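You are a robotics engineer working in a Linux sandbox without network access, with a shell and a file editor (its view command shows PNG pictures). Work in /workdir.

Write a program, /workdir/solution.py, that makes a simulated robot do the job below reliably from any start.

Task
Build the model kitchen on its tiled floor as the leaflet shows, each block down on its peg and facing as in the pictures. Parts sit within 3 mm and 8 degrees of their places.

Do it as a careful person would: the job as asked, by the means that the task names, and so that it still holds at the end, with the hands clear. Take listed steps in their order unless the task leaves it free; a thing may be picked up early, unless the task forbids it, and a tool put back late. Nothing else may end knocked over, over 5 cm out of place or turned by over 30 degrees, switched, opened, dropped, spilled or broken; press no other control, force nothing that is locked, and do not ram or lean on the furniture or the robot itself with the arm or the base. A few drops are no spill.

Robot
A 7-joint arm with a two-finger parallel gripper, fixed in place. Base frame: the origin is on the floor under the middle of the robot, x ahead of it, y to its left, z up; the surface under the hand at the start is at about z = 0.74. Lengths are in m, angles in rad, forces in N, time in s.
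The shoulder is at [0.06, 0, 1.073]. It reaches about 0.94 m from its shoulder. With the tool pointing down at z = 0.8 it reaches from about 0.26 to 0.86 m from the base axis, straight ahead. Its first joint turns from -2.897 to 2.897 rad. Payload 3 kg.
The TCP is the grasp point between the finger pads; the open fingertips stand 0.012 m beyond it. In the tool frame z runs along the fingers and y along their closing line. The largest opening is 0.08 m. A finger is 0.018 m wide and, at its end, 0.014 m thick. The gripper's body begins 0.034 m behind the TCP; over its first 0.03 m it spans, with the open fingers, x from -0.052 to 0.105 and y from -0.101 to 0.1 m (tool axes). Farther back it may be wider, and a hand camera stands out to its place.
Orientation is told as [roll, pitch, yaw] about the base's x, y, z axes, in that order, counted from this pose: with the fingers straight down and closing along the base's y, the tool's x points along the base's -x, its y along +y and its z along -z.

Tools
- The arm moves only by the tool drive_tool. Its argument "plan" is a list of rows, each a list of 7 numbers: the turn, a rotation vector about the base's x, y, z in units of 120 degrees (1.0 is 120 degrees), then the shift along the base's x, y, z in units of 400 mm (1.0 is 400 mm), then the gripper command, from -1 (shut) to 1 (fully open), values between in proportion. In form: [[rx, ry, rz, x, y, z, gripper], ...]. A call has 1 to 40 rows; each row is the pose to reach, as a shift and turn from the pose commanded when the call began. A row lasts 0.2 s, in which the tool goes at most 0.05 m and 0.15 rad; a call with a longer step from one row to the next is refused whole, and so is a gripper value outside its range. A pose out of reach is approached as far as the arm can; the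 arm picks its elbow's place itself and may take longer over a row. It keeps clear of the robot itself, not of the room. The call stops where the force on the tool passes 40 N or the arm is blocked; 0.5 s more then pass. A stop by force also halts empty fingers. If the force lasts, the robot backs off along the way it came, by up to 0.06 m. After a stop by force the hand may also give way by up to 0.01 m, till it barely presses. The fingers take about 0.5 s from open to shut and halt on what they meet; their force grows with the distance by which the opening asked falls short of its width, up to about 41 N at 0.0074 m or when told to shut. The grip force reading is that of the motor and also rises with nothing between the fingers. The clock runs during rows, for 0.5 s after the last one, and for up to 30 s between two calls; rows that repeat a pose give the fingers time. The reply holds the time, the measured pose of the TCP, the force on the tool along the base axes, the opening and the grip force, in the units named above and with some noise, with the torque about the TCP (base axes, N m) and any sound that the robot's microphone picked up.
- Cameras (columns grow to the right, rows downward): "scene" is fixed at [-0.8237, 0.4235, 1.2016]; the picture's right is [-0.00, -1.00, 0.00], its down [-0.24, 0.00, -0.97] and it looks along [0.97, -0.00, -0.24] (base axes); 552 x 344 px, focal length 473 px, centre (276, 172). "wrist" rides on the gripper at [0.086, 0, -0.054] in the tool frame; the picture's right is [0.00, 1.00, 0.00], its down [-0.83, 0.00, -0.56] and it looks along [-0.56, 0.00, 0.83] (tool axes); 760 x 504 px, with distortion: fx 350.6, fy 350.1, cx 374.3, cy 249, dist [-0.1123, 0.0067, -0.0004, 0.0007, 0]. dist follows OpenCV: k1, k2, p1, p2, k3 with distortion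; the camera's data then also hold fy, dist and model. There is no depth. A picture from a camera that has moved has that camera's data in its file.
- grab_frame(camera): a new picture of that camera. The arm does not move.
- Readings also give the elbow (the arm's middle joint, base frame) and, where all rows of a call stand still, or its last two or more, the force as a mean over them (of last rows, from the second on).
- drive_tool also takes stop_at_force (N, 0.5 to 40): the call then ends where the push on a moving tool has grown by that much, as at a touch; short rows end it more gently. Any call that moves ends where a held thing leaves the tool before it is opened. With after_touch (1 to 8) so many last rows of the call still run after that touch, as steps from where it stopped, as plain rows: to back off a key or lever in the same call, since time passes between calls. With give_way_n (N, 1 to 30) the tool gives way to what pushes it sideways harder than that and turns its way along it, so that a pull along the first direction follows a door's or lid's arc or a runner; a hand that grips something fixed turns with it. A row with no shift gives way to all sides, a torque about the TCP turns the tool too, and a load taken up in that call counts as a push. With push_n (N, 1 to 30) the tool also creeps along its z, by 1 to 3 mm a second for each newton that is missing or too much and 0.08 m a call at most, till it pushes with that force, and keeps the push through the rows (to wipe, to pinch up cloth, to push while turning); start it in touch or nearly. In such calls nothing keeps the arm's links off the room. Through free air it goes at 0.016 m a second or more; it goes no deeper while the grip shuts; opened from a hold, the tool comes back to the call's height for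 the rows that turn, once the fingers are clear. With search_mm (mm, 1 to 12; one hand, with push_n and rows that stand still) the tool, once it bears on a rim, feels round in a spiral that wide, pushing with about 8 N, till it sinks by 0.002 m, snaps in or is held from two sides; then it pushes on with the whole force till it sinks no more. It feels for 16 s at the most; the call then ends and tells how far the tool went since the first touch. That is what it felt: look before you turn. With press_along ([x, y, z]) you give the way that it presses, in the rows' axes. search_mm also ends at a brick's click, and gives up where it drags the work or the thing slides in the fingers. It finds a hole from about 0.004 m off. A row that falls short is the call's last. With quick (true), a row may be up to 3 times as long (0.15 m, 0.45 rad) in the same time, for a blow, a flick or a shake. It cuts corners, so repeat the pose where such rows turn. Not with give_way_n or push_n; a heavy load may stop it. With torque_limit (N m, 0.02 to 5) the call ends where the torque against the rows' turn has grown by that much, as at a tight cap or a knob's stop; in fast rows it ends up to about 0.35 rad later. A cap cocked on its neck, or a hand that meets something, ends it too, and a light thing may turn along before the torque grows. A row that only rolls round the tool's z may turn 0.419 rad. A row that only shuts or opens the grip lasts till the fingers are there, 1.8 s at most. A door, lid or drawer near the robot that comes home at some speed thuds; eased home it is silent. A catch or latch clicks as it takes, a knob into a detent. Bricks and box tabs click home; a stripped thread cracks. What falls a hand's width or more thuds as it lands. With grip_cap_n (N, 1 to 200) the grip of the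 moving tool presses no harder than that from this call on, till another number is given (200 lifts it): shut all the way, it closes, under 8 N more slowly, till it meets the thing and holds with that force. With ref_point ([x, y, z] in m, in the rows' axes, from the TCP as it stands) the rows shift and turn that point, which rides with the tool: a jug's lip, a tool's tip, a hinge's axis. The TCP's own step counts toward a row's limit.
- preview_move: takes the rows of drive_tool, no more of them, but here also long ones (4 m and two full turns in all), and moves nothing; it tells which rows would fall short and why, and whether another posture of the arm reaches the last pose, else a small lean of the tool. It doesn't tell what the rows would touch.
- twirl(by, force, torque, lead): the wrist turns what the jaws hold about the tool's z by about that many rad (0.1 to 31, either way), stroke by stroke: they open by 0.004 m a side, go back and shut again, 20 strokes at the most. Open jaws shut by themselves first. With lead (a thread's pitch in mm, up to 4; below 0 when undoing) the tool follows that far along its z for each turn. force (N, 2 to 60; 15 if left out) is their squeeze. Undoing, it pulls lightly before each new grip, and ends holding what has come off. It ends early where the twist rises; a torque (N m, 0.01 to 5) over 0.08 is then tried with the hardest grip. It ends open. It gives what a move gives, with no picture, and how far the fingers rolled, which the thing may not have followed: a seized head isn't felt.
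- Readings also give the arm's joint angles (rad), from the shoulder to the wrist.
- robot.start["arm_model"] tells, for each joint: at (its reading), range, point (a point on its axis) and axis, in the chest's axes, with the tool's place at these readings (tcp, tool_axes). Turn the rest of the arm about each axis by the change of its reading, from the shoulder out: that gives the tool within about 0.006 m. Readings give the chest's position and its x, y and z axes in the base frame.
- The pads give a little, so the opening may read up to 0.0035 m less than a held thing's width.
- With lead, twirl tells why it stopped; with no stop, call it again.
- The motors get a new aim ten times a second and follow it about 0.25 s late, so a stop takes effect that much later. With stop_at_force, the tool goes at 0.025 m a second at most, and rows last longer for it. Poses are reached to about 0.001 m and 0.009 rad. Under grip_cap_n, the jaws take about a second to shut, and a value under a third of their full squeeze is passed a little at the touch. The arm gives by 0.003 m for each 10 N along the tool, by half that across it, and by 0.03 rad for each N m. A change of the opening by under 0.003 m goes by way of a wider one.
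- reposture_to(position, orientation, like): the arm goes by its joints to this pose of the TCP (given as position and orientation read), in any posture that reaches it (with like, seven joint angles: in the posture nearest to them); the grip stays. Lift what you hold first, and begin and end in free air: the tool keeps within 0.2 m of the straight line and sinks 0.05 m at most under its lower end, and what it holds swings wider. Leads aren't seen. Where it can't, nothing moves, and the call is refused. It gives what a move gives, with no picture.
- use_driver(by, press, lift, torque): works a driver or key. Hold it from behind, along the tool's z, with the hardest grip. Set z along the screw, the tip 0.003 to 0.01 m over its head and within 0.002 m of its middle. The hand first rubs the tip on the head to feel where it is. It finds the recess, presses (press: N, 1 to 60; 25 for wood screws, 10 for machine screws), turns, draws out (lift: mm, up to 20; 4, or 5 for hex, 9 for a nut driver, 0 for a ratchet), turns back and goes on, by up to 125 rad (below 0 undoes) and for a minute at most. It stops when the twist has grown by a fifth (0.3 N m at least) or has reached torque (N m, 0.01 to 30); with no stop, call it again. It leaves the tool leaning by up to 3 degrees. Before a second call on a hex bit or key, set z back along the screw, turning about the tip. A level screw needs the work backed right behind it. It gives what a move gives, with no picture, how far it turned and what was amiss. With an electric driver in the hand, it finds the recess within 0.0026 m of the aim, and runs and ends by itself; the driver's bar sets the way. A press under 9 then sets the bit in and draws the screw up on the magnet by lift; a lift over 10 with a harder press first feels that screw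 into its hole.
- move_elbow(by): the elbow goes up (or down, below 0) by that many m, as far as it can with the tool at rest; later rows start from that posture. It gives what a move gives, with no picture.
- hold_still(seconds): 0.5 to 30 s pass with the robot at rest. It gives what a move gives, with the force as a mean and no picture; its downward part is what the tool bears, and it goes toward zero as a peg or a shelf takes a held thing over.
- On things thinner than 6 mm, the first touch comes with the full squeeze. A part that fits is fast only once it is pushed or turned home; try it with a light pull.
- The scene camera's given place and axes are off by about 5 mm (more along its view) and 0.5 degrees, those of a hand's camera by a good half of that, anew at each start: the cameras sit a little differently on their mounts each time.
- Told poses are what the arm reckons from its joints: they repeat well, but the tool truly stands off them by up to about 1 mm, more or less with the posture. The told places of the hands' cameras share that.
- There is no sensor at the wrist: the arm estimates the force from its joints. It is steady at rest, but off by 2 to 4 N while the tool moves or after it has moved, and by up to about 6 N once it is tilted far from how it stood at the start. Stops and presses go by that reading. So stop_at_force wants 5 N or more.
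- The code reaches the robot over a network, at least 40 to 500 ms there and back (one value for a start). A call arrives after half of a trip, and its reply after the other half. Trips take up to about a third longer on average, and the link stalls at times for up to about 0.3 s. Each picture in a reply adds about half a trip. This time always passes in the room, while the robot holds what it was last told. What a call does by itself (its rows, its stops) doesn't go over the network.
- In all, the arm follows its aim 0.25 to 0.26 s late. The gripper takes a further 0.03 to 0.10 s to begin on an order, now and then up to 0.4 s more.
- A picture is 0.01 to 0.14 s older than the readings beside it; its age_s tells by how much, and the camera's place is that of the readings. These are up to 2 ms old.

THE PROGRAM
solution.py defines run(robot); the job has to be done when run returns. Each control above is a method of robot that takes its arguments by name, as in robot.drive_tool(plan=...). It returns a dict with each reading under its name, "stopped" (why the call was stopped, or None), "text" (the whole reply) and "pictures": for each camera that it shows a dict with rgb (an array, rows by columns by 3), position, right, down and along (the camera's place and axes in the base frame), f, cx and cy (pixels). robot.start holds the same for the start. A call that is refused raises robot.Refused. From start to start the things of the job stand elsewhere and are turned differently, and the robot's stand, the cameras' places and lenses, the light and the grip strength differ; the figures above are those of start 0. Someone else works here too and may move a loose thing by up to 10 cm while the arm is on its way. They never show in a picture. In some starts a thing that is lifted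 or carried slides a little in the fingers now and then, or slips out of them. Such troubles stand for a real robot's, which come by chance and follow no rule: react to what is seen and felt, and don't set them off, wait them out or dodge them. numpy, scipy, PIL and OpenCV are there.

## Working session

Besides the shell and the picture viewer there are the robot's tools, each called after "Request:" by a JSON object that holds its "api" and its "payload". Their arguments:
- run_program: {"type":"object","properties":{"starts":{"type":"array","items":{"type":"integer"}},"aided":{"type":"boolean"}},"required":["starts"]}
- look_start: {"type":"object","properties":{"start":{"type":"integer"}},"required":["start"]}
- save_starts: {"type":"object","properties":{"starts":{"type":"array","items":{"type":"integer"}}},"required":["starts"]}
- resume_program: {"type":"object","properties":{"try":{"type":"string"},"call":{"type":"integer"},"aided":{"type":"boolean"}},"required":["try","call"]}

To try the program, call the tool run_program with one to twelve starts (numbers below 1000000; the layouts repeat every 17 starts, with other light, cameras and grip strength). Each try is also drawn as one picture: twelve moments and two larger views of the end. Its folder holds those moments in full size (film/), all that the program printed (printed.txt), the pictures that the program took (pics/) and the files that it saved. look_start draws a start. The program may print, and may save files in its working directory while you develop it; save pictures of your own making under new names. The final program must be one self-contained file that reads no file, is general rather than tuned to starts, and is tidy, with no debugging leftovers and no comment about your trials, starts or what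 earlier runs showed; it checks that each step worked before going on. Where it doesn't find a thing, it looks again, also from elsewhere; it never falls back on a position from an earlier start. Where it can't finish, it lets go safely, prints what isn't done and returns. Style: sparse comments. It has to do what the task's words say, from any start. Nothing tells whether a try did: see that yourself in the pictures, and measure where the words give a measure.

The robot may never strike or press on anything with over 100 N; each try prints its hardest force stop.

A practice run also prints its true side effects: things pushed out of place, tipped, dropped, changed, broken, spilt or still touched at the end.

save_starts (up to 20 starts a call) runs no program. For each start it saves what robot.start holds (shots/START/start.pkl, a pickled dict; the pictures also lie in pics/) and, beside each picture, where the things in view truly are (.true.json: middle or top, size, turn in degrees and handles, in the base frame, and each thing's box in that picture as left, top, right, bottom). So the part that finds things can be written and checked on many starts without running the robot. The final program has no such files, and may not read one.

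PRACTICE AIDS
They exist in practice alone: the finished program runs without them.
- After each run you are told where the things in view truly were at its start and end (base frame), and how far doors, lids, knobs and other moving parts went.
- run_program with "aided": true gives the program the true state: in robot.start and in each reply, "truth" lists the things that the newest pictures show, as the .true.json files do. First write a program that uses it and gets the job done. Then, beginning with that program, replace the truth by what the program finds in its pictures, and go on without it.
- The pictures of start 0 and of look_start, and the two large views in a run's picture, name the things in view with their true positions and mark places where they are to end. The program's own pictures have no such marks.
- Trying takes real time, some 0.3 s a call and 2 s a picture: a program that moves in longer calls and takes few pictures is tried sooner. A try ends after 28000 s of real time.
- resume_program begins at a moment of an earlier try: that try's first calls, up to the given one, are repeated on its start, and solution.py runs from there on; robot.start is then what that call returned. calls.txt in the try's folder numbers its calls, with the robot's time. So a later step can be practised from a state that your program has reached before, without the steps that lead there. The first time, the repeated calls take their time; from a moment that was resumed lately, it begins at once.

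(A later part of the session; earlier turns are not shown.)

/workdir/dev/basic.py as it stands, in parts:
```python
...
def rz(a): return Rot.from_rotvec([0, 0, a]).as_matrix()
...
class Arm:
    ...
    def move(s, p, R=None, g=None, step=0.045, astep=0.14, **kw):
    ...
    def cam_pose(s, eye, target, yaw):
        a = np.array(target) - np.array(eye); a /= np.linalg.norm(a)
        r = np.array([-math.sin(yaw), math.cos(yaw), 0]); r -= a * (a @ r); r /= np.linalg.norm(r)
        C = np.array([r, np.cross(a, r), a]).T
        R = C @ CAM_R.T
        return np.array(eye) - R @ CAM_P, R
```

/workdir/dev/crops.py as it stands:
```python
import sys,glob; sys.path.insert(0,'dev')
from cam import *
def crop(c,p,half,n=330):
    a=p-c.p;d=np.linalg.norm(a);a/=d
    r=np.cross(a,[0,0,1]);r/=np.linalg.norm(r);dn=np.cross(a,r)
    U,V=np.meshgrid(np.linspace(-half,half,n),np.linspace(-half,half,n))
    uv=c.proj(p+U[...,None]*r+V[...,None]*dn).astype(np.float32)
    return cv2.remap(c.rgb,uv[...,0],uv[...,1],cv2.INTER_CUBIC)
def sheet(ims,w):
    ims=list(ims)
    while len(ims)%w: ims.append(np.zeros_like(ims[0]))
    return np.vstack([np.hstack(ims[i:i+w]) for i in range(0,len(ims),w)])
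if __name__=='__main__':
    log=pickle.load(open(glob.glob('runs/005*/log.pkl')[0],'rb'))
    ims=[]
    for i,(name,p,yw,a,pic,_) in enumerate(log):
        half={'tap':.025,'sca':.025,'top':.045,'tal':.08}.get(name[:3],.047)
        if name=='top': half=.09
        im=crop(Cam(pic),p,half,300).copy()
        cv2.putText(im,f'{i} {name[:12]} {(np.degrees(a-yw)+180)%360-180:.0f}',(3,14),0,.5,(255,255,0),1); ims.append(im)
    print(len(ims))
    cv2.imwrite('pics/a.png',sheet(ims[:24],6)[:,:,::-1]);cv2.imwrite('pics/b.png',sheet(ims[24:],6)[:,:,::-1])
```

View /workdir/pics/a.png

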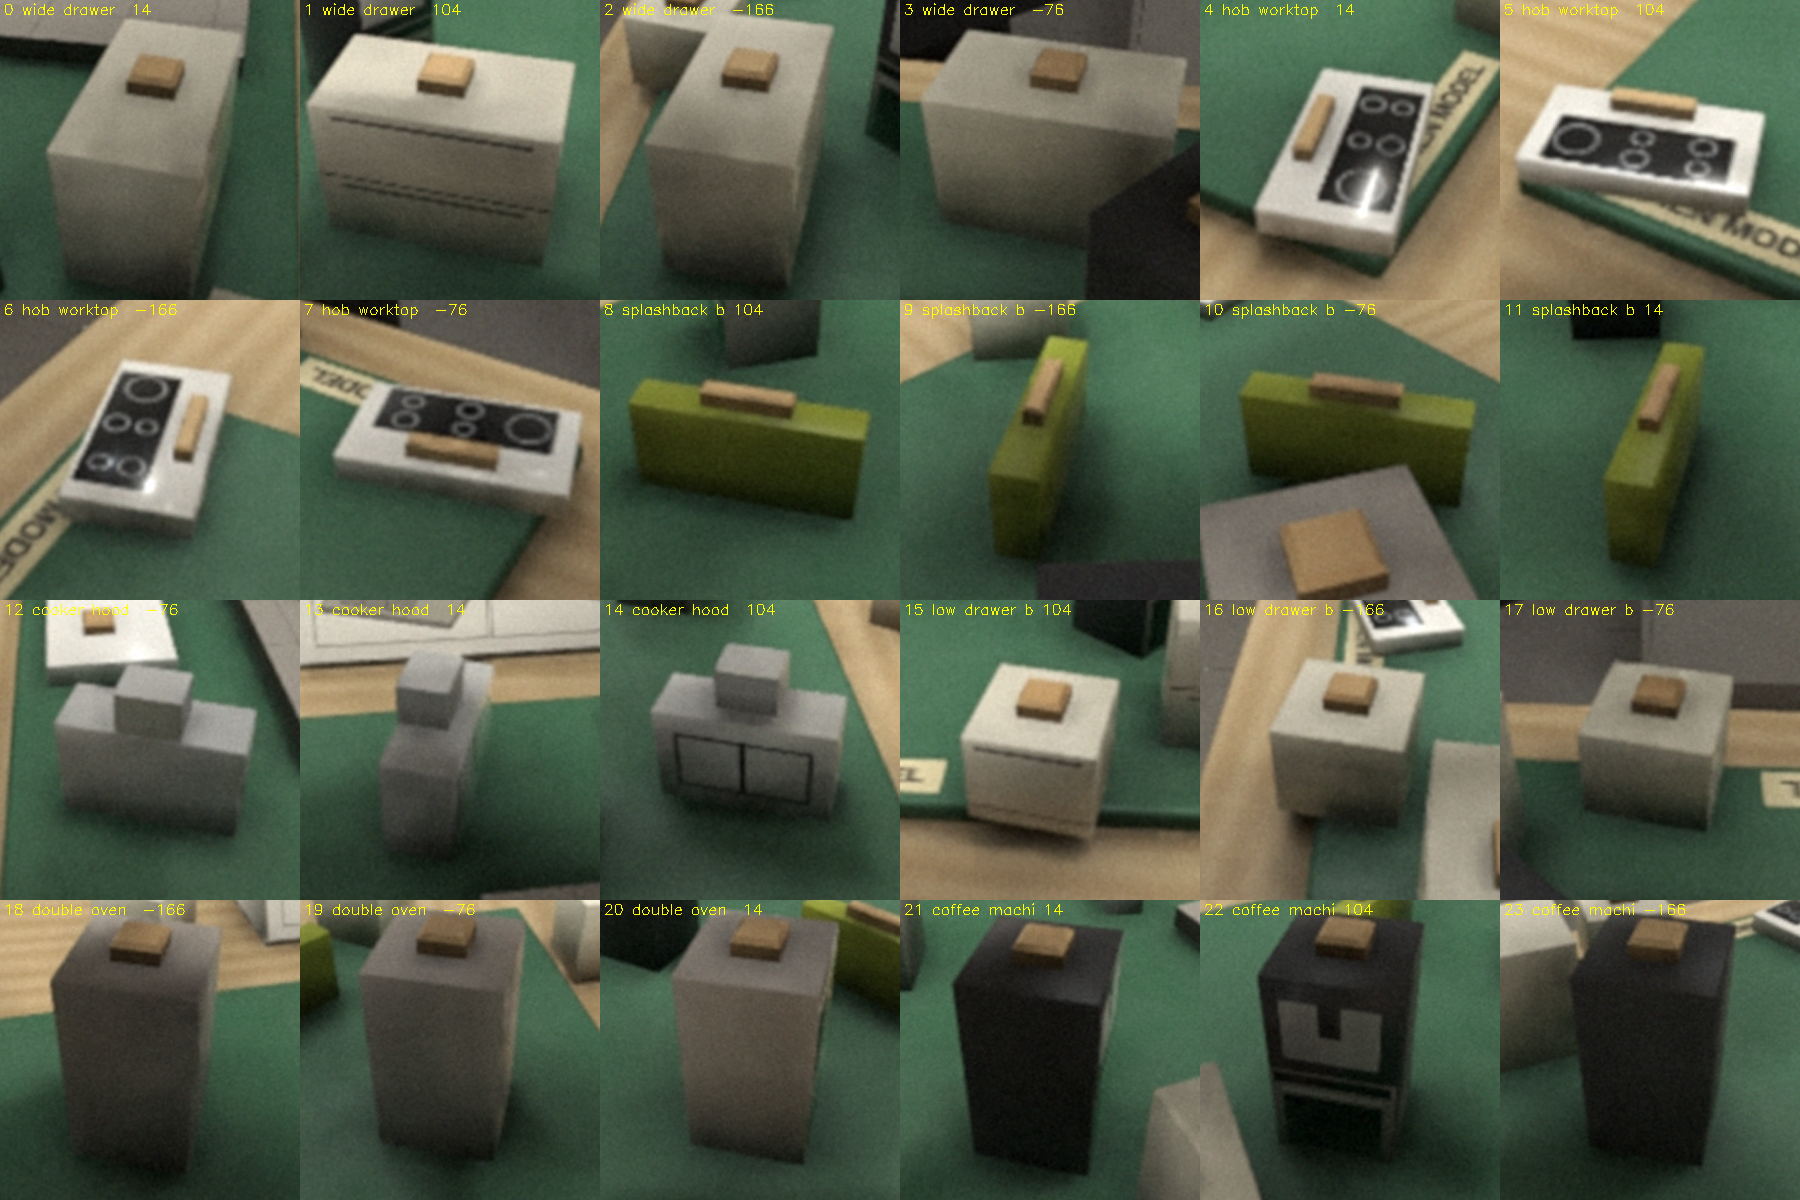

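View /workdir/pics/b.png

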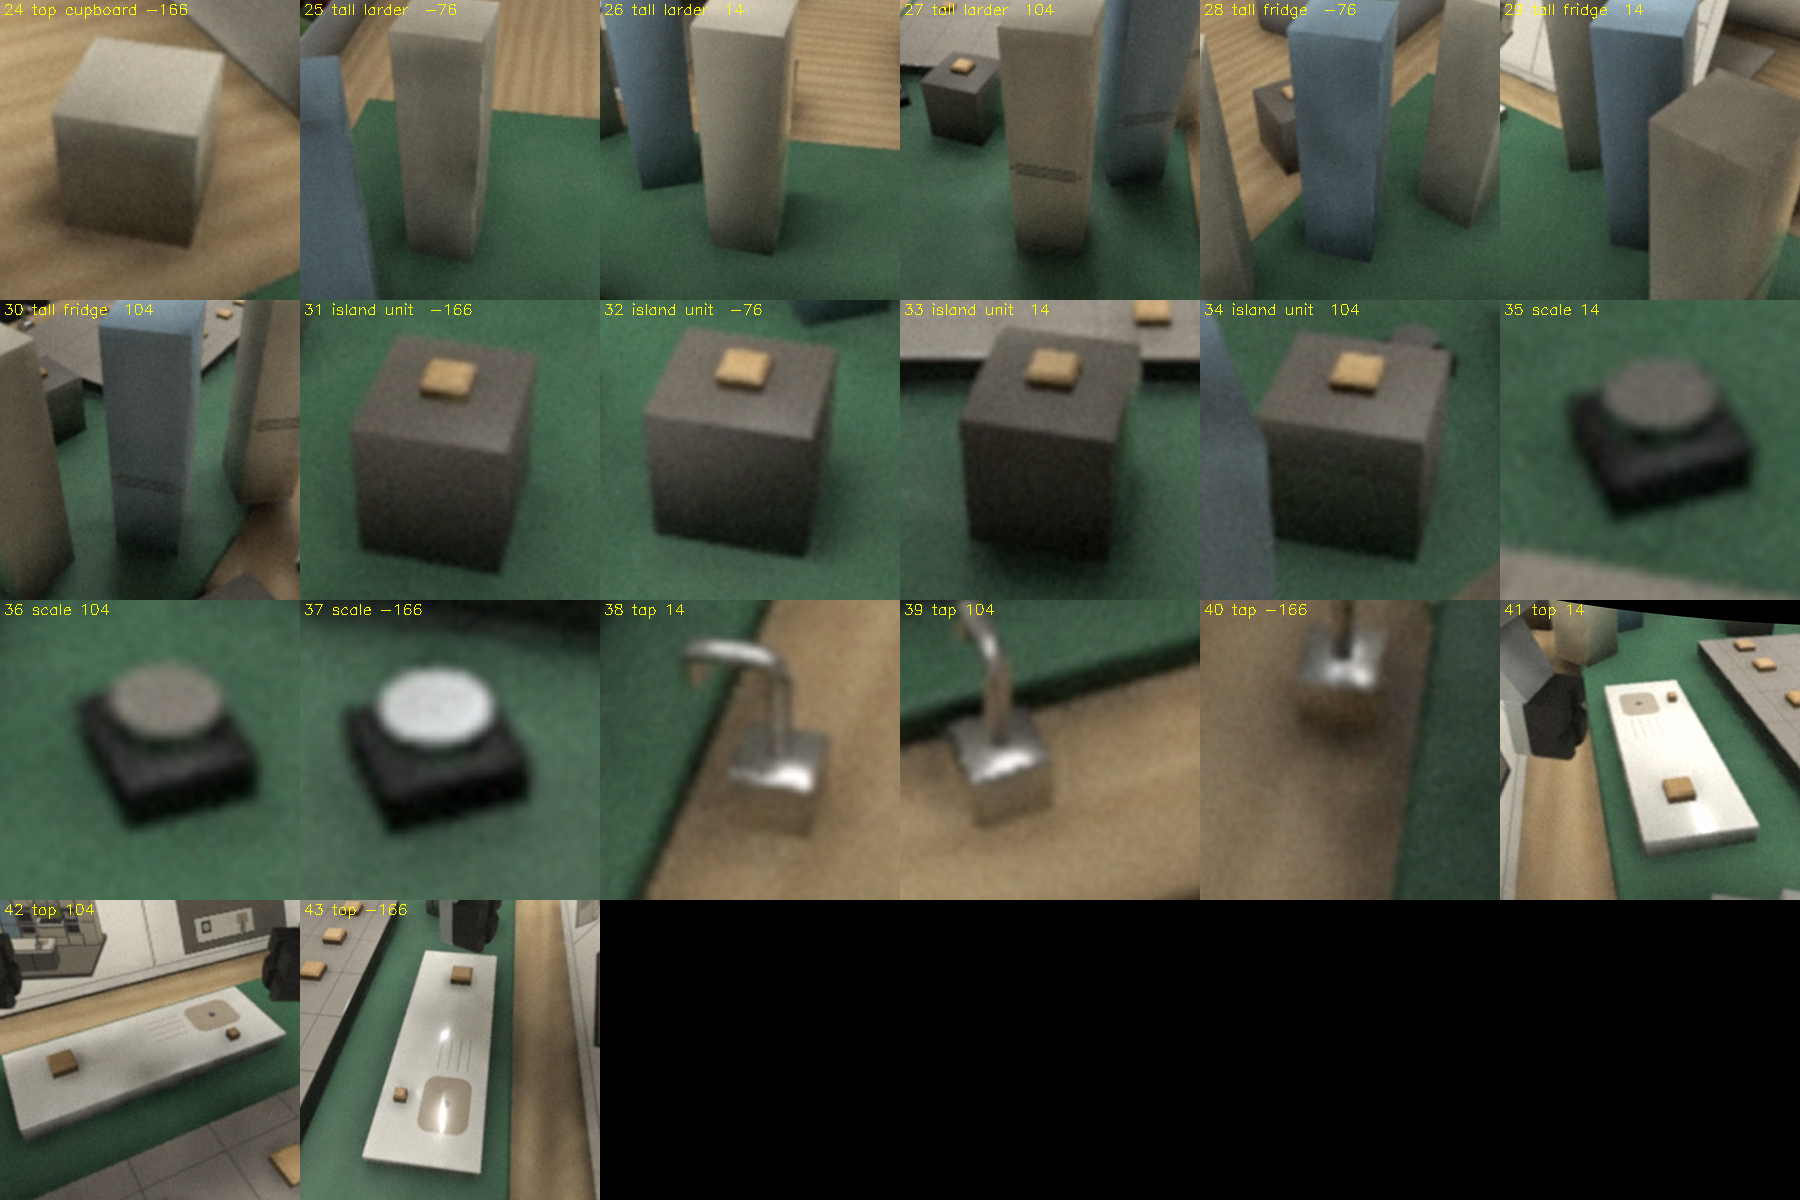

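```bash
cd /workdir
cat > dev/e4.py <<'EOF'
def run(robot):
    A = Arm(robot)
    f = [t for t in robot.start['truth'] if t['name'] == 'model floor'][0]
    c = np.array(f['centre']); c[2] = 0
    yaw = math.radians(f['yaw'])
    if f['yaw'] > 90: yaw -= math.pi
    F = rz(yaw)
    def look(e, t, turn=0.0):
        e = c + F @ np.array(e); t = c + F @ np.array(t)
        for _ in range(30):
            p, R = A.cam_pose(e, t, yaw + math.pi / 2 + turn)
            d = p[:2] - [0.06, 0]
            if np.linalg.norm(d) < 0.80: break
            e[:2] -= d / np.linalg.norm(d) * 0.01
        r = A.move(p, R)
        if r['stopped'] or np.linalg.norm(np.array(r['position']) - p) > 0.003: print(e, r['text'])
        robot.grab_frame(camera='wrist')
    look([0.15, 0, 1.02], [0, 0, 0.76], math.pi / 2)
    look([0, -0.12, 1.04], [0, 0.0, 0.76])
    look([-0.15, 0, 1.02], [0, 0, 0.76], -math.pi / 2)
    for x in (-0.17, -0.32, -0.47): look([x, -0.11, 1.08], [x, 0.0, 0.75])
    for x in (-0.40, -0.22): look([x, 0.16, 1.08], [x, 0.18, 0.75])
    look([0, 0.10, 1.05], [0, 0.34, 0.90])
    look([0, 0.14, 1.08], [0, 0.16, 0.75])
    for x in (0.22, 0.40): look([x, 0.16, 1.09], [x, 0.18, 0.75])
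    for x in (0.47, 0.32, 0.17): look([x, -0.11, 1.09], [x, 0.0, 0.75])
EOF
cat dev/basic.py dev/e4.py > solution.py
```

```text
(no output)
```

Request:
{"api": "run_program", "payload": {"starts": [0,1,2,3,4,5,6,7,8], "aided": true}}

```text
start 0: the program ran to its end; ended at 48 s after 30 calls; force stops 0; side effects: none; picture: runs/006_start0/film.png
truly, at the start (base frame, m): model floor middle [0.437, 0.338, 0.76], turned -45.0 degrees; wide drawer block middle [0.128, 0.647, 0.779], turned 165.0 degrees; hob worktop block middle [0.169, 0.429, 0.757], turned -75.0 degrees; splashback block middle [0.413, 0.72, 0.76], turned -111.0 degrees; cooker hood block middle [0.257, 0.742, 0.775], turned -52.0 degrees; low drawer block middle [0.346, 0.228, 0.765], turned -149.0 degrees; double oven block middle [0.334, 0.784, 0.778], turned 89.0 degrees; top cupboard block middle [0.194, 0.725, 0.772], turned -27.0 degrees; tall larder block middle [0.639, 0.094, 0.823], turned -76.0 degrees; low drawer block middle [0.24, 0.489, 0.769], turned -178.0 degrees; coffee machine block middle [0.319, 0.506, 0.788], turned 33.0 degrees; top cupboard block middle [0.442, 0.561, 0.772], turned -171.0 degrees; tall larder block middle [0.713, 0.059, 0.823], turned 73.0 degrees; tall fridge block middle [0.626, -0.019, 0.823], turned -149.0 degrees; island unit block middle [0.762, -0.005, 0.774], turned -45.0 degrees; island unit block middle [0.866, 0.232, 0.773], turned 122.0 degrees
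truly, at the end (base frame, m): model floor middle [0.437, 0.338, 0.76], turned -45.0 degrees; wide drawer block middle [0.128, 0.647, 0.779], turned 165.0 degrees; hob worktop block middle [0.169, 0.429, 0.757], turned -75.0 degrees; splashback block middle [0.413, 0.72, 0.76], turned -111.0 degrees; cooker hood block middle [0.257, 0.742, 0.775], turned -52.0 degrees; low drawer block middle [0.346, 0.228, 0.765], turned -149.0 degrees; double oven block middle [0.334, 0.784, 0.778], turned 89.0 degrees; top cupboard block middle [0.194, 0.725, 0.772], turned -27.0 degrees; tall larder block middle [0.639, 0.094, 0.823], turned -76.0 degrees; low drawer block middle [0.24, 0.489, 0.769], turned -178.0 degrees; coffee machine block middle [0.319, 0.506, 0.788], turned 33.0 degrees; top cupboard block middle [0.442, 0.561, 0.772], turned -171.0 degrees; tall larder block middle [0.713, 0.059, 0.823], turned 73.0 degrees; tall fridge block middle [0.626, -0.019, 0.823], turned -149.0 degrees; island unit block middle [0.762, -0.005, 0.774], turned -45.0 degrees; island unit block middle [0.866, 0.232, 0.773], turned 122.0 degrees
w a turn about the tool's z of: [2.094, -3.84]
chest position: [-0.0, 0.0, 1.0732]
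chest axes: [[1.0, 0.0, 0.0], [0.0, 1.0, 0.0], [0.0, 0.0, 1.0]]
[0.70570058 0.29557359 1.09      ] t: 36.8
position: [0.6387, 0.2743, 1.0052]
orientation: [-0.002, 0.435, 0.784]
contact_force: [0.0, -0.6, -1.5]
ft_torque: [-0.1, 0.16, -0.03]
width: 0.08
grip_force: 0.0
joint angles: [0.469, 0.632, 0.021, 1.281, -0.136, 1.646, -0.278]
elbow: [0.285, 0.1161, 1.2791]
joints allow a turn about the tool's z of: [2.443, -3.491]
chest position: [-0.0, 0.0, 1.0732]
chest axes: [[1.0, -0.0001, 0.0], [0.0001, 1.0, 0.0], [0.0, 0.0, 1.0]]
[0.78446304 0.15620621 1.09      ] t: 39.3
position: [0.731, 0.1376, 1.0118]
orientation: [-0.078, 0.309, 0.752]
contact_force: [0.1, 0.4, -0.7]
ft_torque: [-0.15, 0.06, 0.03]
width: 0.08
grip_force: 0.0
joint angles: [0.298, 0.646, -0.049, 1.255, -0.185, 1.48, -0.469]
elbow: [0.3059, 0.071, 1.2759]
joints allow a turn about the tool's z of: [2.793, -3.316]
chest position: [-0.0, 0.0001, 1.0732]
chest axes: [[1.0, 0.0, 0.0], [0.0, 1.0, -0.0001], [0.0, 0.0001, 1.0]]
[ 0.69155844 -0.07212193  1.09      ] t: 42.3
position: [0.6401, -0.0787, 1.0195]
orientation: [-0.002, 0.18, 0.784]
contact_force: [-0.2, 0.3, -0.4]
ft_torque: [-0.12, 0.05, 0.1]
width: 0.08
grip_force: 0.0
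joint angles: [0.072, 0.225, -0.178, 1.897, -0.112, 1.138, -0.836]
elbow: [0.2099, -0.004, 1.3631]
joints allow a turn about the tool's z of: [2.967, -2.793]
chest position: [-0.0, 0.0001, 1.0732]
chest axes: [[1.0, 0.0, 0.0], [0.0, 1.0, 0.0], [0.0, 0.0, 1.0]]
[0.58549242 0.03394408 1.09      ] t: 44.8
position: [0.5336, 0.0281, 1.0197]
orientation: [-0.009, 0.182, 0.782]
contact_force: [0.5, 0.4, -2.8]
ft_torque: [-0.06, 0.01, 0.17]
width: 0.08
grip_force: 0.2
joint angles: [0.183, -0.084, -0.082, 2.281, -0.143, 1.084, -0.606]
elbow: [0.1161, 0.0031, 1.395]
joints allow a turn about the tool's z of: [2.618, -2.967]
chest position: [-0.0, 0.0001, 1.0732]
chest axes: [[1.0, 0.0, 0.0], [0.0, 1.0, -0.0001], [0.0, 0.0001, 1.0]]
[0.47942641 0.1400101  1.09      ] t: 47.3
position: [0.4277, 0.1344, 1.0192]
orientation: [-0.009, 0.182, 0.78]
contact_force: [-0.5, -0.8, -1.1]
ft_torque: [0.04, -0.19, 0.15]
width: 0.08
grip_force: 0.3
joint angles: [0.307, -0.316, 0.073, 2.522, -0.063, 1.101, -0.374]
elbow: [0.039, 0.0002, 1.399]
joints allow a turn about the tool's z of: [3.316, -4.014]
chest position: [-0.0, 0.0001, 1.0732]
chest axes: [[1.0, 0.0, 0.0], [0.0, 1.0, -0.0001], [0.0, 0.0001, 1.0]]

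start 1: the program ran to its end; ended at 36 s after 30 calls; force stops 0; side effects: none; picture: runs/006_start1/film.png
truly, at the start (base frame, m): model floor middle [0.505, 0.333, 0.76], turned -46.0 degrees; wide drawer block middle [0.307, 0.477, 0.779], turned 6.0 degrees; hob worktop block middle [0.181, 0.635, 0.758], turned 47.0 degrees; splashback block middle [0.551, 0.537, 0.77], turned -64.0 degrees; cooker hood block middle [0.227, 0.424, 0.772], turned -112.0 degrees; low drawer block middle [0.49, 0.671, 0.764], turned 26.0 degrees; double oven block middle [0.131, 0.572, 0.788], turned 96.0 degrees; top cupboard block middle [0.234, 0.604, 0.772], turned -152.0 degrees; tall larder block middle [0.861, 0.336, 0.813], turned -83.0 degrees; low drawer block middle [0.236, 0.73, 0.765], turned 12.0 degrees; coffee machine block middle [0.325, 0.769, 0.788], turned -151.0 degrees; top cupboard block middle [0.413, 0.579, 0.772], turned -144.0 degrees; tall larder block middle [0.708, 0.123, 0.823], turned 148.0 degrees; tall fridge block middle [0.652, 0.176, 0.823], turned 140.0 degrees; island unit block middle [0.749, 0.039, 0.778], turned -53.0 degrees; island unit block middle [0.686, -0.008, 0.778], turned 85.0 degrees
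truly, at the end (base frame, m): model floor middle [0.505, 0.333, 0.76], turned -46.0 degrees; wide drawer block middle [0.307, 0.477, 0.779], turned 6.0 degrees; hob worktop block middle [0.181, 0.635, 0.758], turned 47.0 degrees; splashback block middle [0.551, 0.537, 0.77], turned -64.0 degrees; cooker hood block middle [0.227, 0.424, 0.772], turned -112.0 degrees; low drawer block middle [0.49, 0.671, 0.764], turned 26.0 degrees; double oven block middle [0.131, 0.572, 0.788], turned 96.0 degrees; top cupboard block middle [0.234, 0.604, 0.772], turned -152.0 degrees; tall larder block middle [0.861, 0.336, 0.813], turned -83.0 degrees; low drawer block middle [0.236, 0.73, 0.765], turned 12.0 degrees; coffee machine block middle [0.325, 0.769, 0.788], turned -151.0 degrees; top cupboard block middle [0.413, 0.579, 0.772], turned -144.0 degrees; tall larder block middle [0.708, 0.123, 0.823], turned 148.0 degrees; tall fridge block middle [0.652, 0.176, 0.823], turned 140.0 degrees; island unit block middle [0.749, 0.039, 0.778], turned -53.0 degrees; island unit block middle [0.686, -0.008, 0.778], turned 85.0 degrees
ints allow a turn about the tool's z of: [2.269, -3.84]
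chest position: [0.0001, 0.0, 1.0731]
chest axes: [[1.0, 0.0, 0.0], [0.0, 1.0, 0.0], [0.0, 0.0, 1.0]]
[0.75451944 0.27805168 1.09      ] t: 28.0
position: [0.6979, 0.2702, 1.0064]
orientation: [-0.049, 0.419, 0.745]
contact_force: [-0.8, -0.8, 0.0]
ft_torque: [0.19, -0.05, 0.09]
width: 0.08
grip_force: 0.0
joint angles: [0.571, 0.883, -0.234, 0.871, -0.009, 1.778, -0.368]
elbow: [0.319, 0.143, 1.2109]
joints allow a turn about the tool's z of: [2.618, -3.491]
chest position: [0.0, -0.0001, 1.0731]
chest axes: [[1.0, 0.0, 0.0], [0.0, 1.0, 0.0], [0.0, 0.0, 1.0]]
[0.78065378 0.13111546 1.09      ] t: 29.8
position: [0.7468, 0.1254, 1.0216]
orientation: [-0.183, 0.18, 0.668]
contact_force: [0.0, -1.7, -1.2]
ft_torque: [0.36, 0.12, 0.05]
width: 0.08
grip_force: 0.0
joint angles: [0.504, 0.592, -0.353, 1.384, -0.054, 1.271, -0.466]
elbow: [0.2839, 0.0909, 1.292]
joints allow a turn about the tool's z of: [2.967, -3.316]
chest position: [0.0, -0.0002, 1.0731]
chest axes: [[1.0, -0.0001, 0.0], [0.0001, 1.0, 0.0], [0.0, 0.0, 1.0]]
[ 0.75236206 -0.08150213  1.09      ] t: 31.6
position: [0.7052, -0.0766, 1.0176]
orientation: [-0.021, 0.218, 0.756]
contact_force: [-0.4, -0.3, -1.3]
ft_torque: [0.13, 0.1, -0.04]
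width: 0.08
grip_force: 0.1
joint angles: [0.281, 0.466, -0.426, 1.592, 0.007, 1.246, -0.876]
elbow: [0.2699, 0.0249, 1.3211]
joints allow a turn about the tool's z of: [3.491, -2.967]
chest position: [0.0, -0.0001, 1.0731]
chest axes: [[1.0, -0.0001, 0.0], [0.0001, 1.0, 0.0], [0.0, 0.0, 1.0]]
[0.6481633  0.02639884 1.09      ] t: 33.9
position: [0.6022, 0.0298, 1.0176]
orientation: [-0.024, 0.22, 0.752]
contact_force: [0.5, -1.0, 0.6]
ft_torque: [0.09, 0.15, 0.07]
width: 0.08
grip_force: 0.0
joint angles: [0.463, 0.138, -0.374, 2.023, -0.113, 1.152, -0.613]
elbow: [0.1799, 0.026, 1.3758]
joints allow a turn about the tool's z of: [2.618, -2.967]
chest position: [0.0, -0.0001, 1.0731]
chest axes: [[1.0, 0.0, 0.0], [0.0, 1.0, 0.0], [0.0, 0.0, 1.0]]
[0.54396454 0.13429981 1.09      ] t: 35.4
position: [0.4971, 0.1383, 1.0176]
orientation: [-0.028, 0.218, 0.752]
contact_force: [0.8, -1.7, 0.7]
ft_torque: [0.3, -0.01, -0.06]
width: 0.08
grip_force: 0.0
joint angles: [0.586, -0.099, -0.236, 2.295, -0.147, 1.14, -0.326]
elbow: [0.1111, 0.0112, 1.3952]
joints allow a turn about the tool's z of: [2.443, -3.316]
chest position: [0.0, -0.0001, 1.0731]
chest axes: [[1.0, 0.0, 0.0], [0.0, 1.0, 0.0], [0.0, 0.0, 1.0]]

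start 2: the program ran to its end; ended at 34 s after 30 calls; force stops 0; side effects: none; picture: runs/006_start2/film.png
truly, at the start (base frame, m): model floor middle [0.556, -0.066, 0.76], turned -91.0 degrees; wide drawer block middle [0.626, 0.426, 0.76], turned -169.0 degrees; hob worktop block middle [0.46, 0.275, 0.758], turned -146.0 degrees; splashback block middle [0.61, 0.161, 0.77], turned 160.0 degrees; cooker hood block middle [0.482, 0.364, 0.775], turned 24.0 degrees; low drawer block middle [0.431, 0.179, 0.767], turned 46.0 degrees; double oven block middle [0.797, 0.325, 0.782], turned 23.0 degrees; top cupboard block middle [0.631, 0.261, 0.772], turned 46.0 degrees; tall larder block middle [0.487, -0.305, 0.823], turned -71.0 degrees; low drawer block middle [0.419, 0.022, 0.765], turned 84.0 degrees; coffee machine block middle [0.722, 0.338, 0.788], turned 30.0 degrees; top cupboard block middle [0.75, 0.219, 0.772], turned -65.0 degrees; tall larder block middle [0.672, -0.34, 0.823], turned -147.0 degrees; tall fridge block middle [0.546, -0.623, 0.76], turned 90.0 degrees; island unit block middle [0.741, -0.258, 0.778], turned -82.0 degrees; island unit block middle [0.561, -0.336, 0.778], turned -77.0 degrees
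truly, at the end (base frame, m): model floor middle [0.556, -0.066, 0.76], turned -91.0 degrees; wide drawer block middle [0.626, 0.426, 0.76], turned -169.0 degrees; hob worktop block middle [0.46, 0.275, 0.758], turned -146.0 degrees; splashback block middle [0.61, 0.161, 0.77], turned 160.0 degrees; cooker hood block middle [0.482, 0.364, 0.775], turned 24.0 degrees; low drawer block middle [0.431, 0.179, 0.767], turned 46.0 degrees; double oven block middle [0.797, 0.325, 0.782], turned 23.0 degrees; top cupboard block middle [0.631, 0.261, 0.772], turned 46.0 degrees; tall larder block middle [0.487, -0.305, 0.823], turned -71.0 degrees; low drawer block middle [0.419, 0.022, 0.765], turned 84.0 degrees; coffee machine block middle [0.722, 0.338, 0.788], turned 30.0 degrees; top cupboard block middle [0.75, 0.219, 0.772], turned -65.0 degrees; tall larder block middle [0.672, -0.34, 0.823], turned -147.0 degrees; tall fridge block middle [0.546, -0.623, 0.76], turned 90.0 degrees; island unit block middle [0.741, -0.258, 0.778], turned -82.0 degrees; island unit block middle [0.561, -0.336, 0.778], turned -77.0 degrees
.665]
chest position: [0.0002, -0.0001, 1.0729]
chest axes: [[1.0, 0.0, -0.0002], [0.0, 1.0, 0.0], [0.0002, 0.0, 1.0]]
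[ 0.7121361  -0.28875888  1.09      ] t: 25.4
position: [0.6625, -0.2609, 1.0058]
orientation: [0.002, 0.438, -0.014]
contact_force: [1.9, 1.8, -1.2]
ft_torque: [-0.15, 0.34, 0.18]
width: 0.08
grip_force: 0.1
joint angles: [-0.206, 0.712, -0.241, 1.169, -0.01, 1.681, -0.407]
elbow: [0.3172, -0.074, 1.2601]
joints allow a turn about the tool's z of: [2.618, -3.491]
chest position: [0.0001, 0.0, 1.0729]
chest axes: [[1.0, -0.0001, 0.0], [0.0001, 1.0, -0.0001], [0.0, 0.0001, 1.0]]
[ 0.65928439 -0.43513253  1.09      ] t: 27.9
position: [0.6223, -0.4159, 1.013]
orientation: [-0.098, 0.29, -0.061]
contact_force: [-0.1, 1.1, -0.5]
ft_torque: [-0.1, 0.03, 0.17]
width: 0.08
grip_force: 0.0
joint angles: [-0.37, 0.698, -0.305, 1.204, -0.044, 1.456, -0.571]
elbow: [0.296, -0.1189, 1.2649]
joints allow a turn about the tool's z of: [2.793, -3.316]
chest position: [0.0001, -0.0001, 1.0729]
chest axes: [[1.0, 0.0, 0.0], [0.0, 1.0, 0.0], [0.0, 0.0, 1.0]]
[ 0.43781412 -0.53400865  1.09      ] t: 30.1
position: [0.4093, -0.5066, 1.0196]
orientation: [0.002, 0.187, -0.019]
contact_force: [0.7, 2.0, -1.1]
ft_torque: [-0.15, 0.18, 0.04]
width: 0.08
grip_force: 0.0
joint angles: [-0.576, 0.335, -0.393, 1.766, -0.026, 1.176, -0.925]
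elbow: [0.1902, -0.1218, 1.3459]
joints allow a turn about the tool's z of: [3.491, -2.793]
chest position: [0.0, -0.0001, 1.0729]
chest axes: [[1.0, -0.0001, 0.0], [0.0001, 1.0, 0.0], [0.0, 0.0, 1.0]]
[ 0.44043198 -0.3840315   1.09      ] t: 31.6
position: [0.4129, -0.3554, 1.0195]
orientation: [-0.003, 0.187, -0.021]
contact_force: [1.1, 1.7, -1.3]
ft_torque: [-0.15, 0.11, 0.2]
width: 0.08
grip_force: 0.0
joint angles: [-0.421, -0.005, -0.328, 2.189, -0.143, 1.101, -0.653]
elbow: [0.119, -0.0551, 1.389]
joints allow a turn about the tool's z of: [2.618, -2.967]
chest position: [0.0001, 0.0, 1.0729]
chest axes: [[1.0, 0.0, 0.0], [0.0, 1.0, -0.0001], [0.0, 0.0001, 1.0]]
[ 0.44304984 -0.23405434  1.09      ] t: 33.9
position: [0.4146, -0.2075, 1.02]
orientation: [0.002, 0.189, -0.019]
contact_force: [1.8, 2.3, -0.9]
ft_torque: [-0.18, 0.28, 0.09]
width: 0.08
grip_force: 0.2
joint angles: [-0.305, -0.258, -0.185, 2.457, -0.143, 1.112, -0.387]
elbow: [0.0531, -0.0141, 1.3991]
joints allow a turn about the tool's z of: [2.443, -4.014]
chest position: [0.0001, 0.0, 1.0729]
chest axes: [[1.0, 0.0, 0.0], [0.0, 1.0, 0.0], [0.0, 0.0, 1.0]]

start 3: the program ran to its end; ended at 41 s after 30 calls; force stops 0; side effects: none; picture: runs/006_start3/film.png
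truly, at the start (base frame, m): model floor middle [0.402, 0.232, 0.76], turned -45.0 degrees; wide drawer block middle [0.12, 0.311, 0.773], turned -45.0 degrees; hob worktop block middle [0.086, 0.458, 0.758], turned -170.0 degrees; splashback block middle [0.163, 0.438, 0.77], turned 42.0 degrees; cooker hood block middle [0.173, 0.693, 0.751], turned 64.0 degrees; low drawer block middle [0.324, 0.641, 0.759], turned 155.0 degrees; double oven block middle [0.385, 0.584, 0.778], turned -180.0 degrees; top cupboard block middle [0.157, 0.503, 0.772], turned 104.0 degrees; tall larder block middle [0.711, 0.237, 0.813], turned -133.0 degrees; low drawer block middle [0.221, 0.357, 0.769], turned 67.0 degrees; coffee machine block middle [0.105, 0.646, 0.76], turned -27.0 degrees; top cupboard block middle [0.319, 0.448, 0.772], turned 137.0 degrees; tall larder block middle [0.84, 0.122, 0.813], turned 0.0 degrees; tall fridge block middle [0.73, 0.04, 0.823], turned -59.0 degrees; island unit block middle [0.629, -0.096, 0.778], turned 31.0 degrees; island unit block middle [0.627, 0.248, 0.778], turned -65.0 degrees
truly, at the end (base frame, m): model floor middle [0.402, 0.232, 0.76], turned -45.0 degrees; wide drawer block middle [0.12, 0.311, 0.773], turned -45.0 degrees; hob worktop block middle [0.086, 0.458, 0.758], turned -170.0 degrees; splashback block middle [0.163, 0.438, 0.77], turned 42.0 degrees; cooker hood block middle [0.173, 0.693, 0.751], turned 64.0 degrees; low drawer block middle [0.324, 0.641, 0.759], turned 155.0 degrees; double oven block middle [0.385, 0.584, 0.778], turned -180.0 degrees; top cupboard block middle [0.157, 0.503, 0.772], turned 104.0 degrees; tall larder block middle [0.711, 0.237, 0.813], turned -133.0 degrees; low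 drawer block middle [0.221, 0.357, 0.769], turned 67.0 degrees; coffee machine block middle [0.105, 0.646, 0.76], turned -27.0 degrees; top cupboard block middle [0.319, 0.448, 0.772], turned 137.0 degrees; tall larder block middle [0.84, 0.122, 0.813], turned 0.0 degrees; tall fridge block middle [0.73, 0.04, 0.823], turned -59.0 degrees; island unit block middle [0.629, -0.096, 0.778], turned 31.0 degrees; island unit block middle [0.627, 0.248, 0.778], turned -65.0 degrees
571, -4.189]
chest position: [-0.0001, -0.0001, 1.073]
chest axes: [[1.0, 0.0, 0.0], [0.0, 1.0, 0.0], [0.0, 0.0, 1.0]]
[0.67070058 0.18957359 1.09      ] t: 31.2
position: [0.4672, 0.4873, 0.9974]
orientation: [0.004, 0.606, 0.787]
contact_force: [-1.0, -2.8, -0.9]
ft_torque: [0.1, -0.23, 0.07]
width: 0.08
grip_force: 0.1
joint angles: [0.567, 0.883, 0.536, 0.983, -0.271, 1.958, 0.243]
elbow: [0.281, 0.1912, 1.219]
joints allow a turn about the tool's z of: [1.92, -4.189]
chest position: [-0.0001, -0.0001, 1.073]
chest axes: [[1.0, -0.0001, 0.0], [0.0001, 1.0, 0.0], [0.0, 0.0, 1.0]]
[0.7979798  0.06229437 1.09      ] t: 33.5
position: [0.595, 0.3607, 0.9974]
orientation: [0.004, 0.604, 0.787]
contact_force: [-0.9, -0.7, -0.3]
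ft_torque: [0.04, -0.27, 0.24]
width: 0.08
grip_force: 0.0
joint angles: [0.408, 0.916, 0.436, 0.881, -0.368, 2.005, -0.042]
elbow: [0.3181, 0.1499, 1.206]
joints allow a turn about the tool's z of: [2.269, -3.665]
chest position: [-0.0002, -0.0001, 1.073]
chest axes: [[1.0, -0.0001, 0.0001], [0.0001, 1.0, 0.0], [-0.0001, 0.0, 1.0]]
[ 0.65655844 -0.17812193  1.09      ] t: 36.3
position: [0.4683, 0.135, 1.0118]
orientation: [-0.005, 0.353, 0.785]
contact_force: [0.1, -0.3, 0.5]
ft_torque: [0.11, 0.0, 0.14]
width: 0.08
grip_force: 0.1
joint angles: [-0.105, -0.105, 0.475, 2.297, -0.105, 1.258, -0.379]
elbow: [0.1041, 0.0331, 1.3951]
joints allow a turn about the tool's z of: [2.443, -3.142]
chest position: [-0.0002, -0.0001, 1.073]
chest axes: [[1.0, -0.0001, 0.0], [0.0001, 1.0, 0.0], [0.0, 0.0, 1.0]]
[ 0.55049242 -0.07205592  1.09      ] t: 38.5
position: [0.3619, 0.2409, 1.0115]
orientation: [-0.007, 0.354, 0.785]
contact_force: [-0.6, -1.9, -0.8]
ft_torque: [0.23, -0.2, 0.07]
width: 0.08
grip_force: 0.1
joint angles: [0.063, -0.246, 0.609, 2.412, 0.084, 1.286, -0.192]
elbow: [0.045, 0.0459, 1.3962]
joints allow a turn about the tool's z of: [3.142, -3.491]
chest position: [-0.0001, -0.0001, 1.073]
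chest axes: [[1.0, 0.0001, 0.0], [-0.0001, 1.0, 0.0], [0.0, 0.0, 1.0]]
[0.44442641 0.0340101  1.09      ] t: 40.7
position: [0.2554, 0.3476, 1.0119]
orientation: [-0.007, 0.354, 0.785]
contact_force: [0.8, -1.7, 0.1]
ft_torque: [0.33, -0.01, -0.02]
width: 0.08
grip_force: 0.0
joint angles: [0.22, -0.237, 0.778, 2.372, 0.227, 1.304, 0.068]
elbow: [0.0299, 0.0531, 1.3942]
joints allow a turn about the tool's z of: [2.269, -3.665]
chest position: [-0.0001, -0.0001, 1.073]
chest axes: [[1.0, 0.0001, 0.0], [-0.0001, 1.0, 0.0], [0.0, 0.0, 1.0]]

start 4: the program ran to its end; ended at 35 s after 30 calls; force stops 0; side effects: none; picture: runs/006_start4/film.png
truly, at the start (base frame, m): model floor middle [0.402, 0.373, 0.76], turned -45.0 degrees; wide drawer block middle [0.223, 0.663, 0.779], turned -67.0 degrees; hob worktop block middle [0.436, 0.612, 0.758], turned -27.0 degrees; splashback block middle [0.146, 0.792, 0.747], turned 52.0 degrees; cooker hood block middle [0.209, 0.488, 0.775], turned -35.0 degrees; low drawer block middle [0.219, 0.556, 0.769], turned 22.0 degrees; double oven block middle [0.245, 0.844, 0.783], turned -44.0 degrees; top cupboard block middle [0.342, 0.677, 0.772], turned -106.0 degrees; tall larder block middle [0.852, 0.329, 0.76], turned 57.0 degrees; low drawer block middle [0.11, 0.704, 0.769], turned 115.0 degrees; coffee machine block middle [0.094, 0.616, 0.788], turned 116.0 degrees; top cupboard block middle [0.319, 0.79, 0.762], turned -140.0 degrees; tall larder block middle [0.734, 0.411, 0.81], turned -145.0 degrees; tall fridge block middle [0.806, -0.003, 0.76], turned 140.0 degrees; island unit block middle [0.788, 0.313, 0.768], turned -122.0 degrees; island unit block middle [0.624, 0.049,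 0.778], turned 172.0 degrees
truly, at the end (base frame, m): model floor middle [0.402, 0.373, 0.76], turned -45.0 degrees; wide drawer block middle [0.223, 0.663, 0.779], turned -67.0 degrees; hob worktop block middle [0.436, 0.612, 0.758], turned -27.0 degrees; splashback block middle [0.146, 0.792, 0.747], turned 52.0 degrees; cooker hood block middle [0.209, 0.488, 0.775], turned -35.0 degrees; low drawer block middle [0.219, 0.556, 0.769], turned 22.0 degrees; double oven block middle [0.245, 0.844, 0.783], turned -44.0 degrees; top cupboard block middle [0.342, 0.677, 0.772], turned -106.0 degrees; tall larder block middle [0.852, 0.329, 0.76], turned 57.0 degrees; low drawer block middle [0.11, 0.704, 0.769], turned 115.0 degrees; coffee machine block middle [0.094, 0.616, 0.788], turned 116.0 degrees; top cupboard block middle [0.319, 0.79, 0.762], turned -140.0 degrees; tall larder block middle [0.734, 0.411, 0.81], turned -145.0 degrees; tall fridge block middle [0.806, -0.003, 0.76], turned 140.0 degrees; island unit block middle [0.788, 0.313, 0.768], turned -122.0 degrees; island unit block middle [0.624, 0.049, 0.778], turned 172.0 degrees
e tool's z of: [2.094, -4.363]
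chest position: [0.0002, -0.0001, 1.073]
chest axes: [[1.0, 0.0, 0.0], [0.0, 1.0, 0.0], [0.0, 0.0, 1.0]]
[0.67070058 0.33057359 1.09      ] t: 26.3
position: [0.6022, 0.3165, 1.0039]
orientation: [-0.03, 0.46, 0.773]
contact_force: [-1.7, -0.4, 1.4]
ft_torque: [0.09, -0.09, -0.16]
width: 0.0799
grip_force: 0.1
joint angles: [0.55, 0.609, 0.026, 1.323, -0.131, 1.658, -0.187]
elbow: [0.27, 0.1321, 1.285]
joints allow a turn about the tool's z of: [2.443, -3.665]
chest position: [0.0002, -0.0001, 1.073]
chest axes: [[1.0, -0.0001, 0.0], [0.0001, 1.0, 0.0], [0.0, 0.0, 1.0]]
[0.78841762 0.20036782 1.09      ] t: 28.6
position: [0.7224, 0.1884, 1.0051]
orientation: [-0.044, 0.443, 0.763]
contact_force: [0.5, -2.3, -0.2]
ft_torque: [0.21, 0.16, -0.19]
width: 0.0799
grip_force: 0.1
joint angles: [0.374, 0.838, -0.049, 0.942, -0.187, 1.749, -0.436]
elbow: [0.3319, 0.1019, 1.2229]
joints allow a turn about the tool's z of: [2.618, -3.316]
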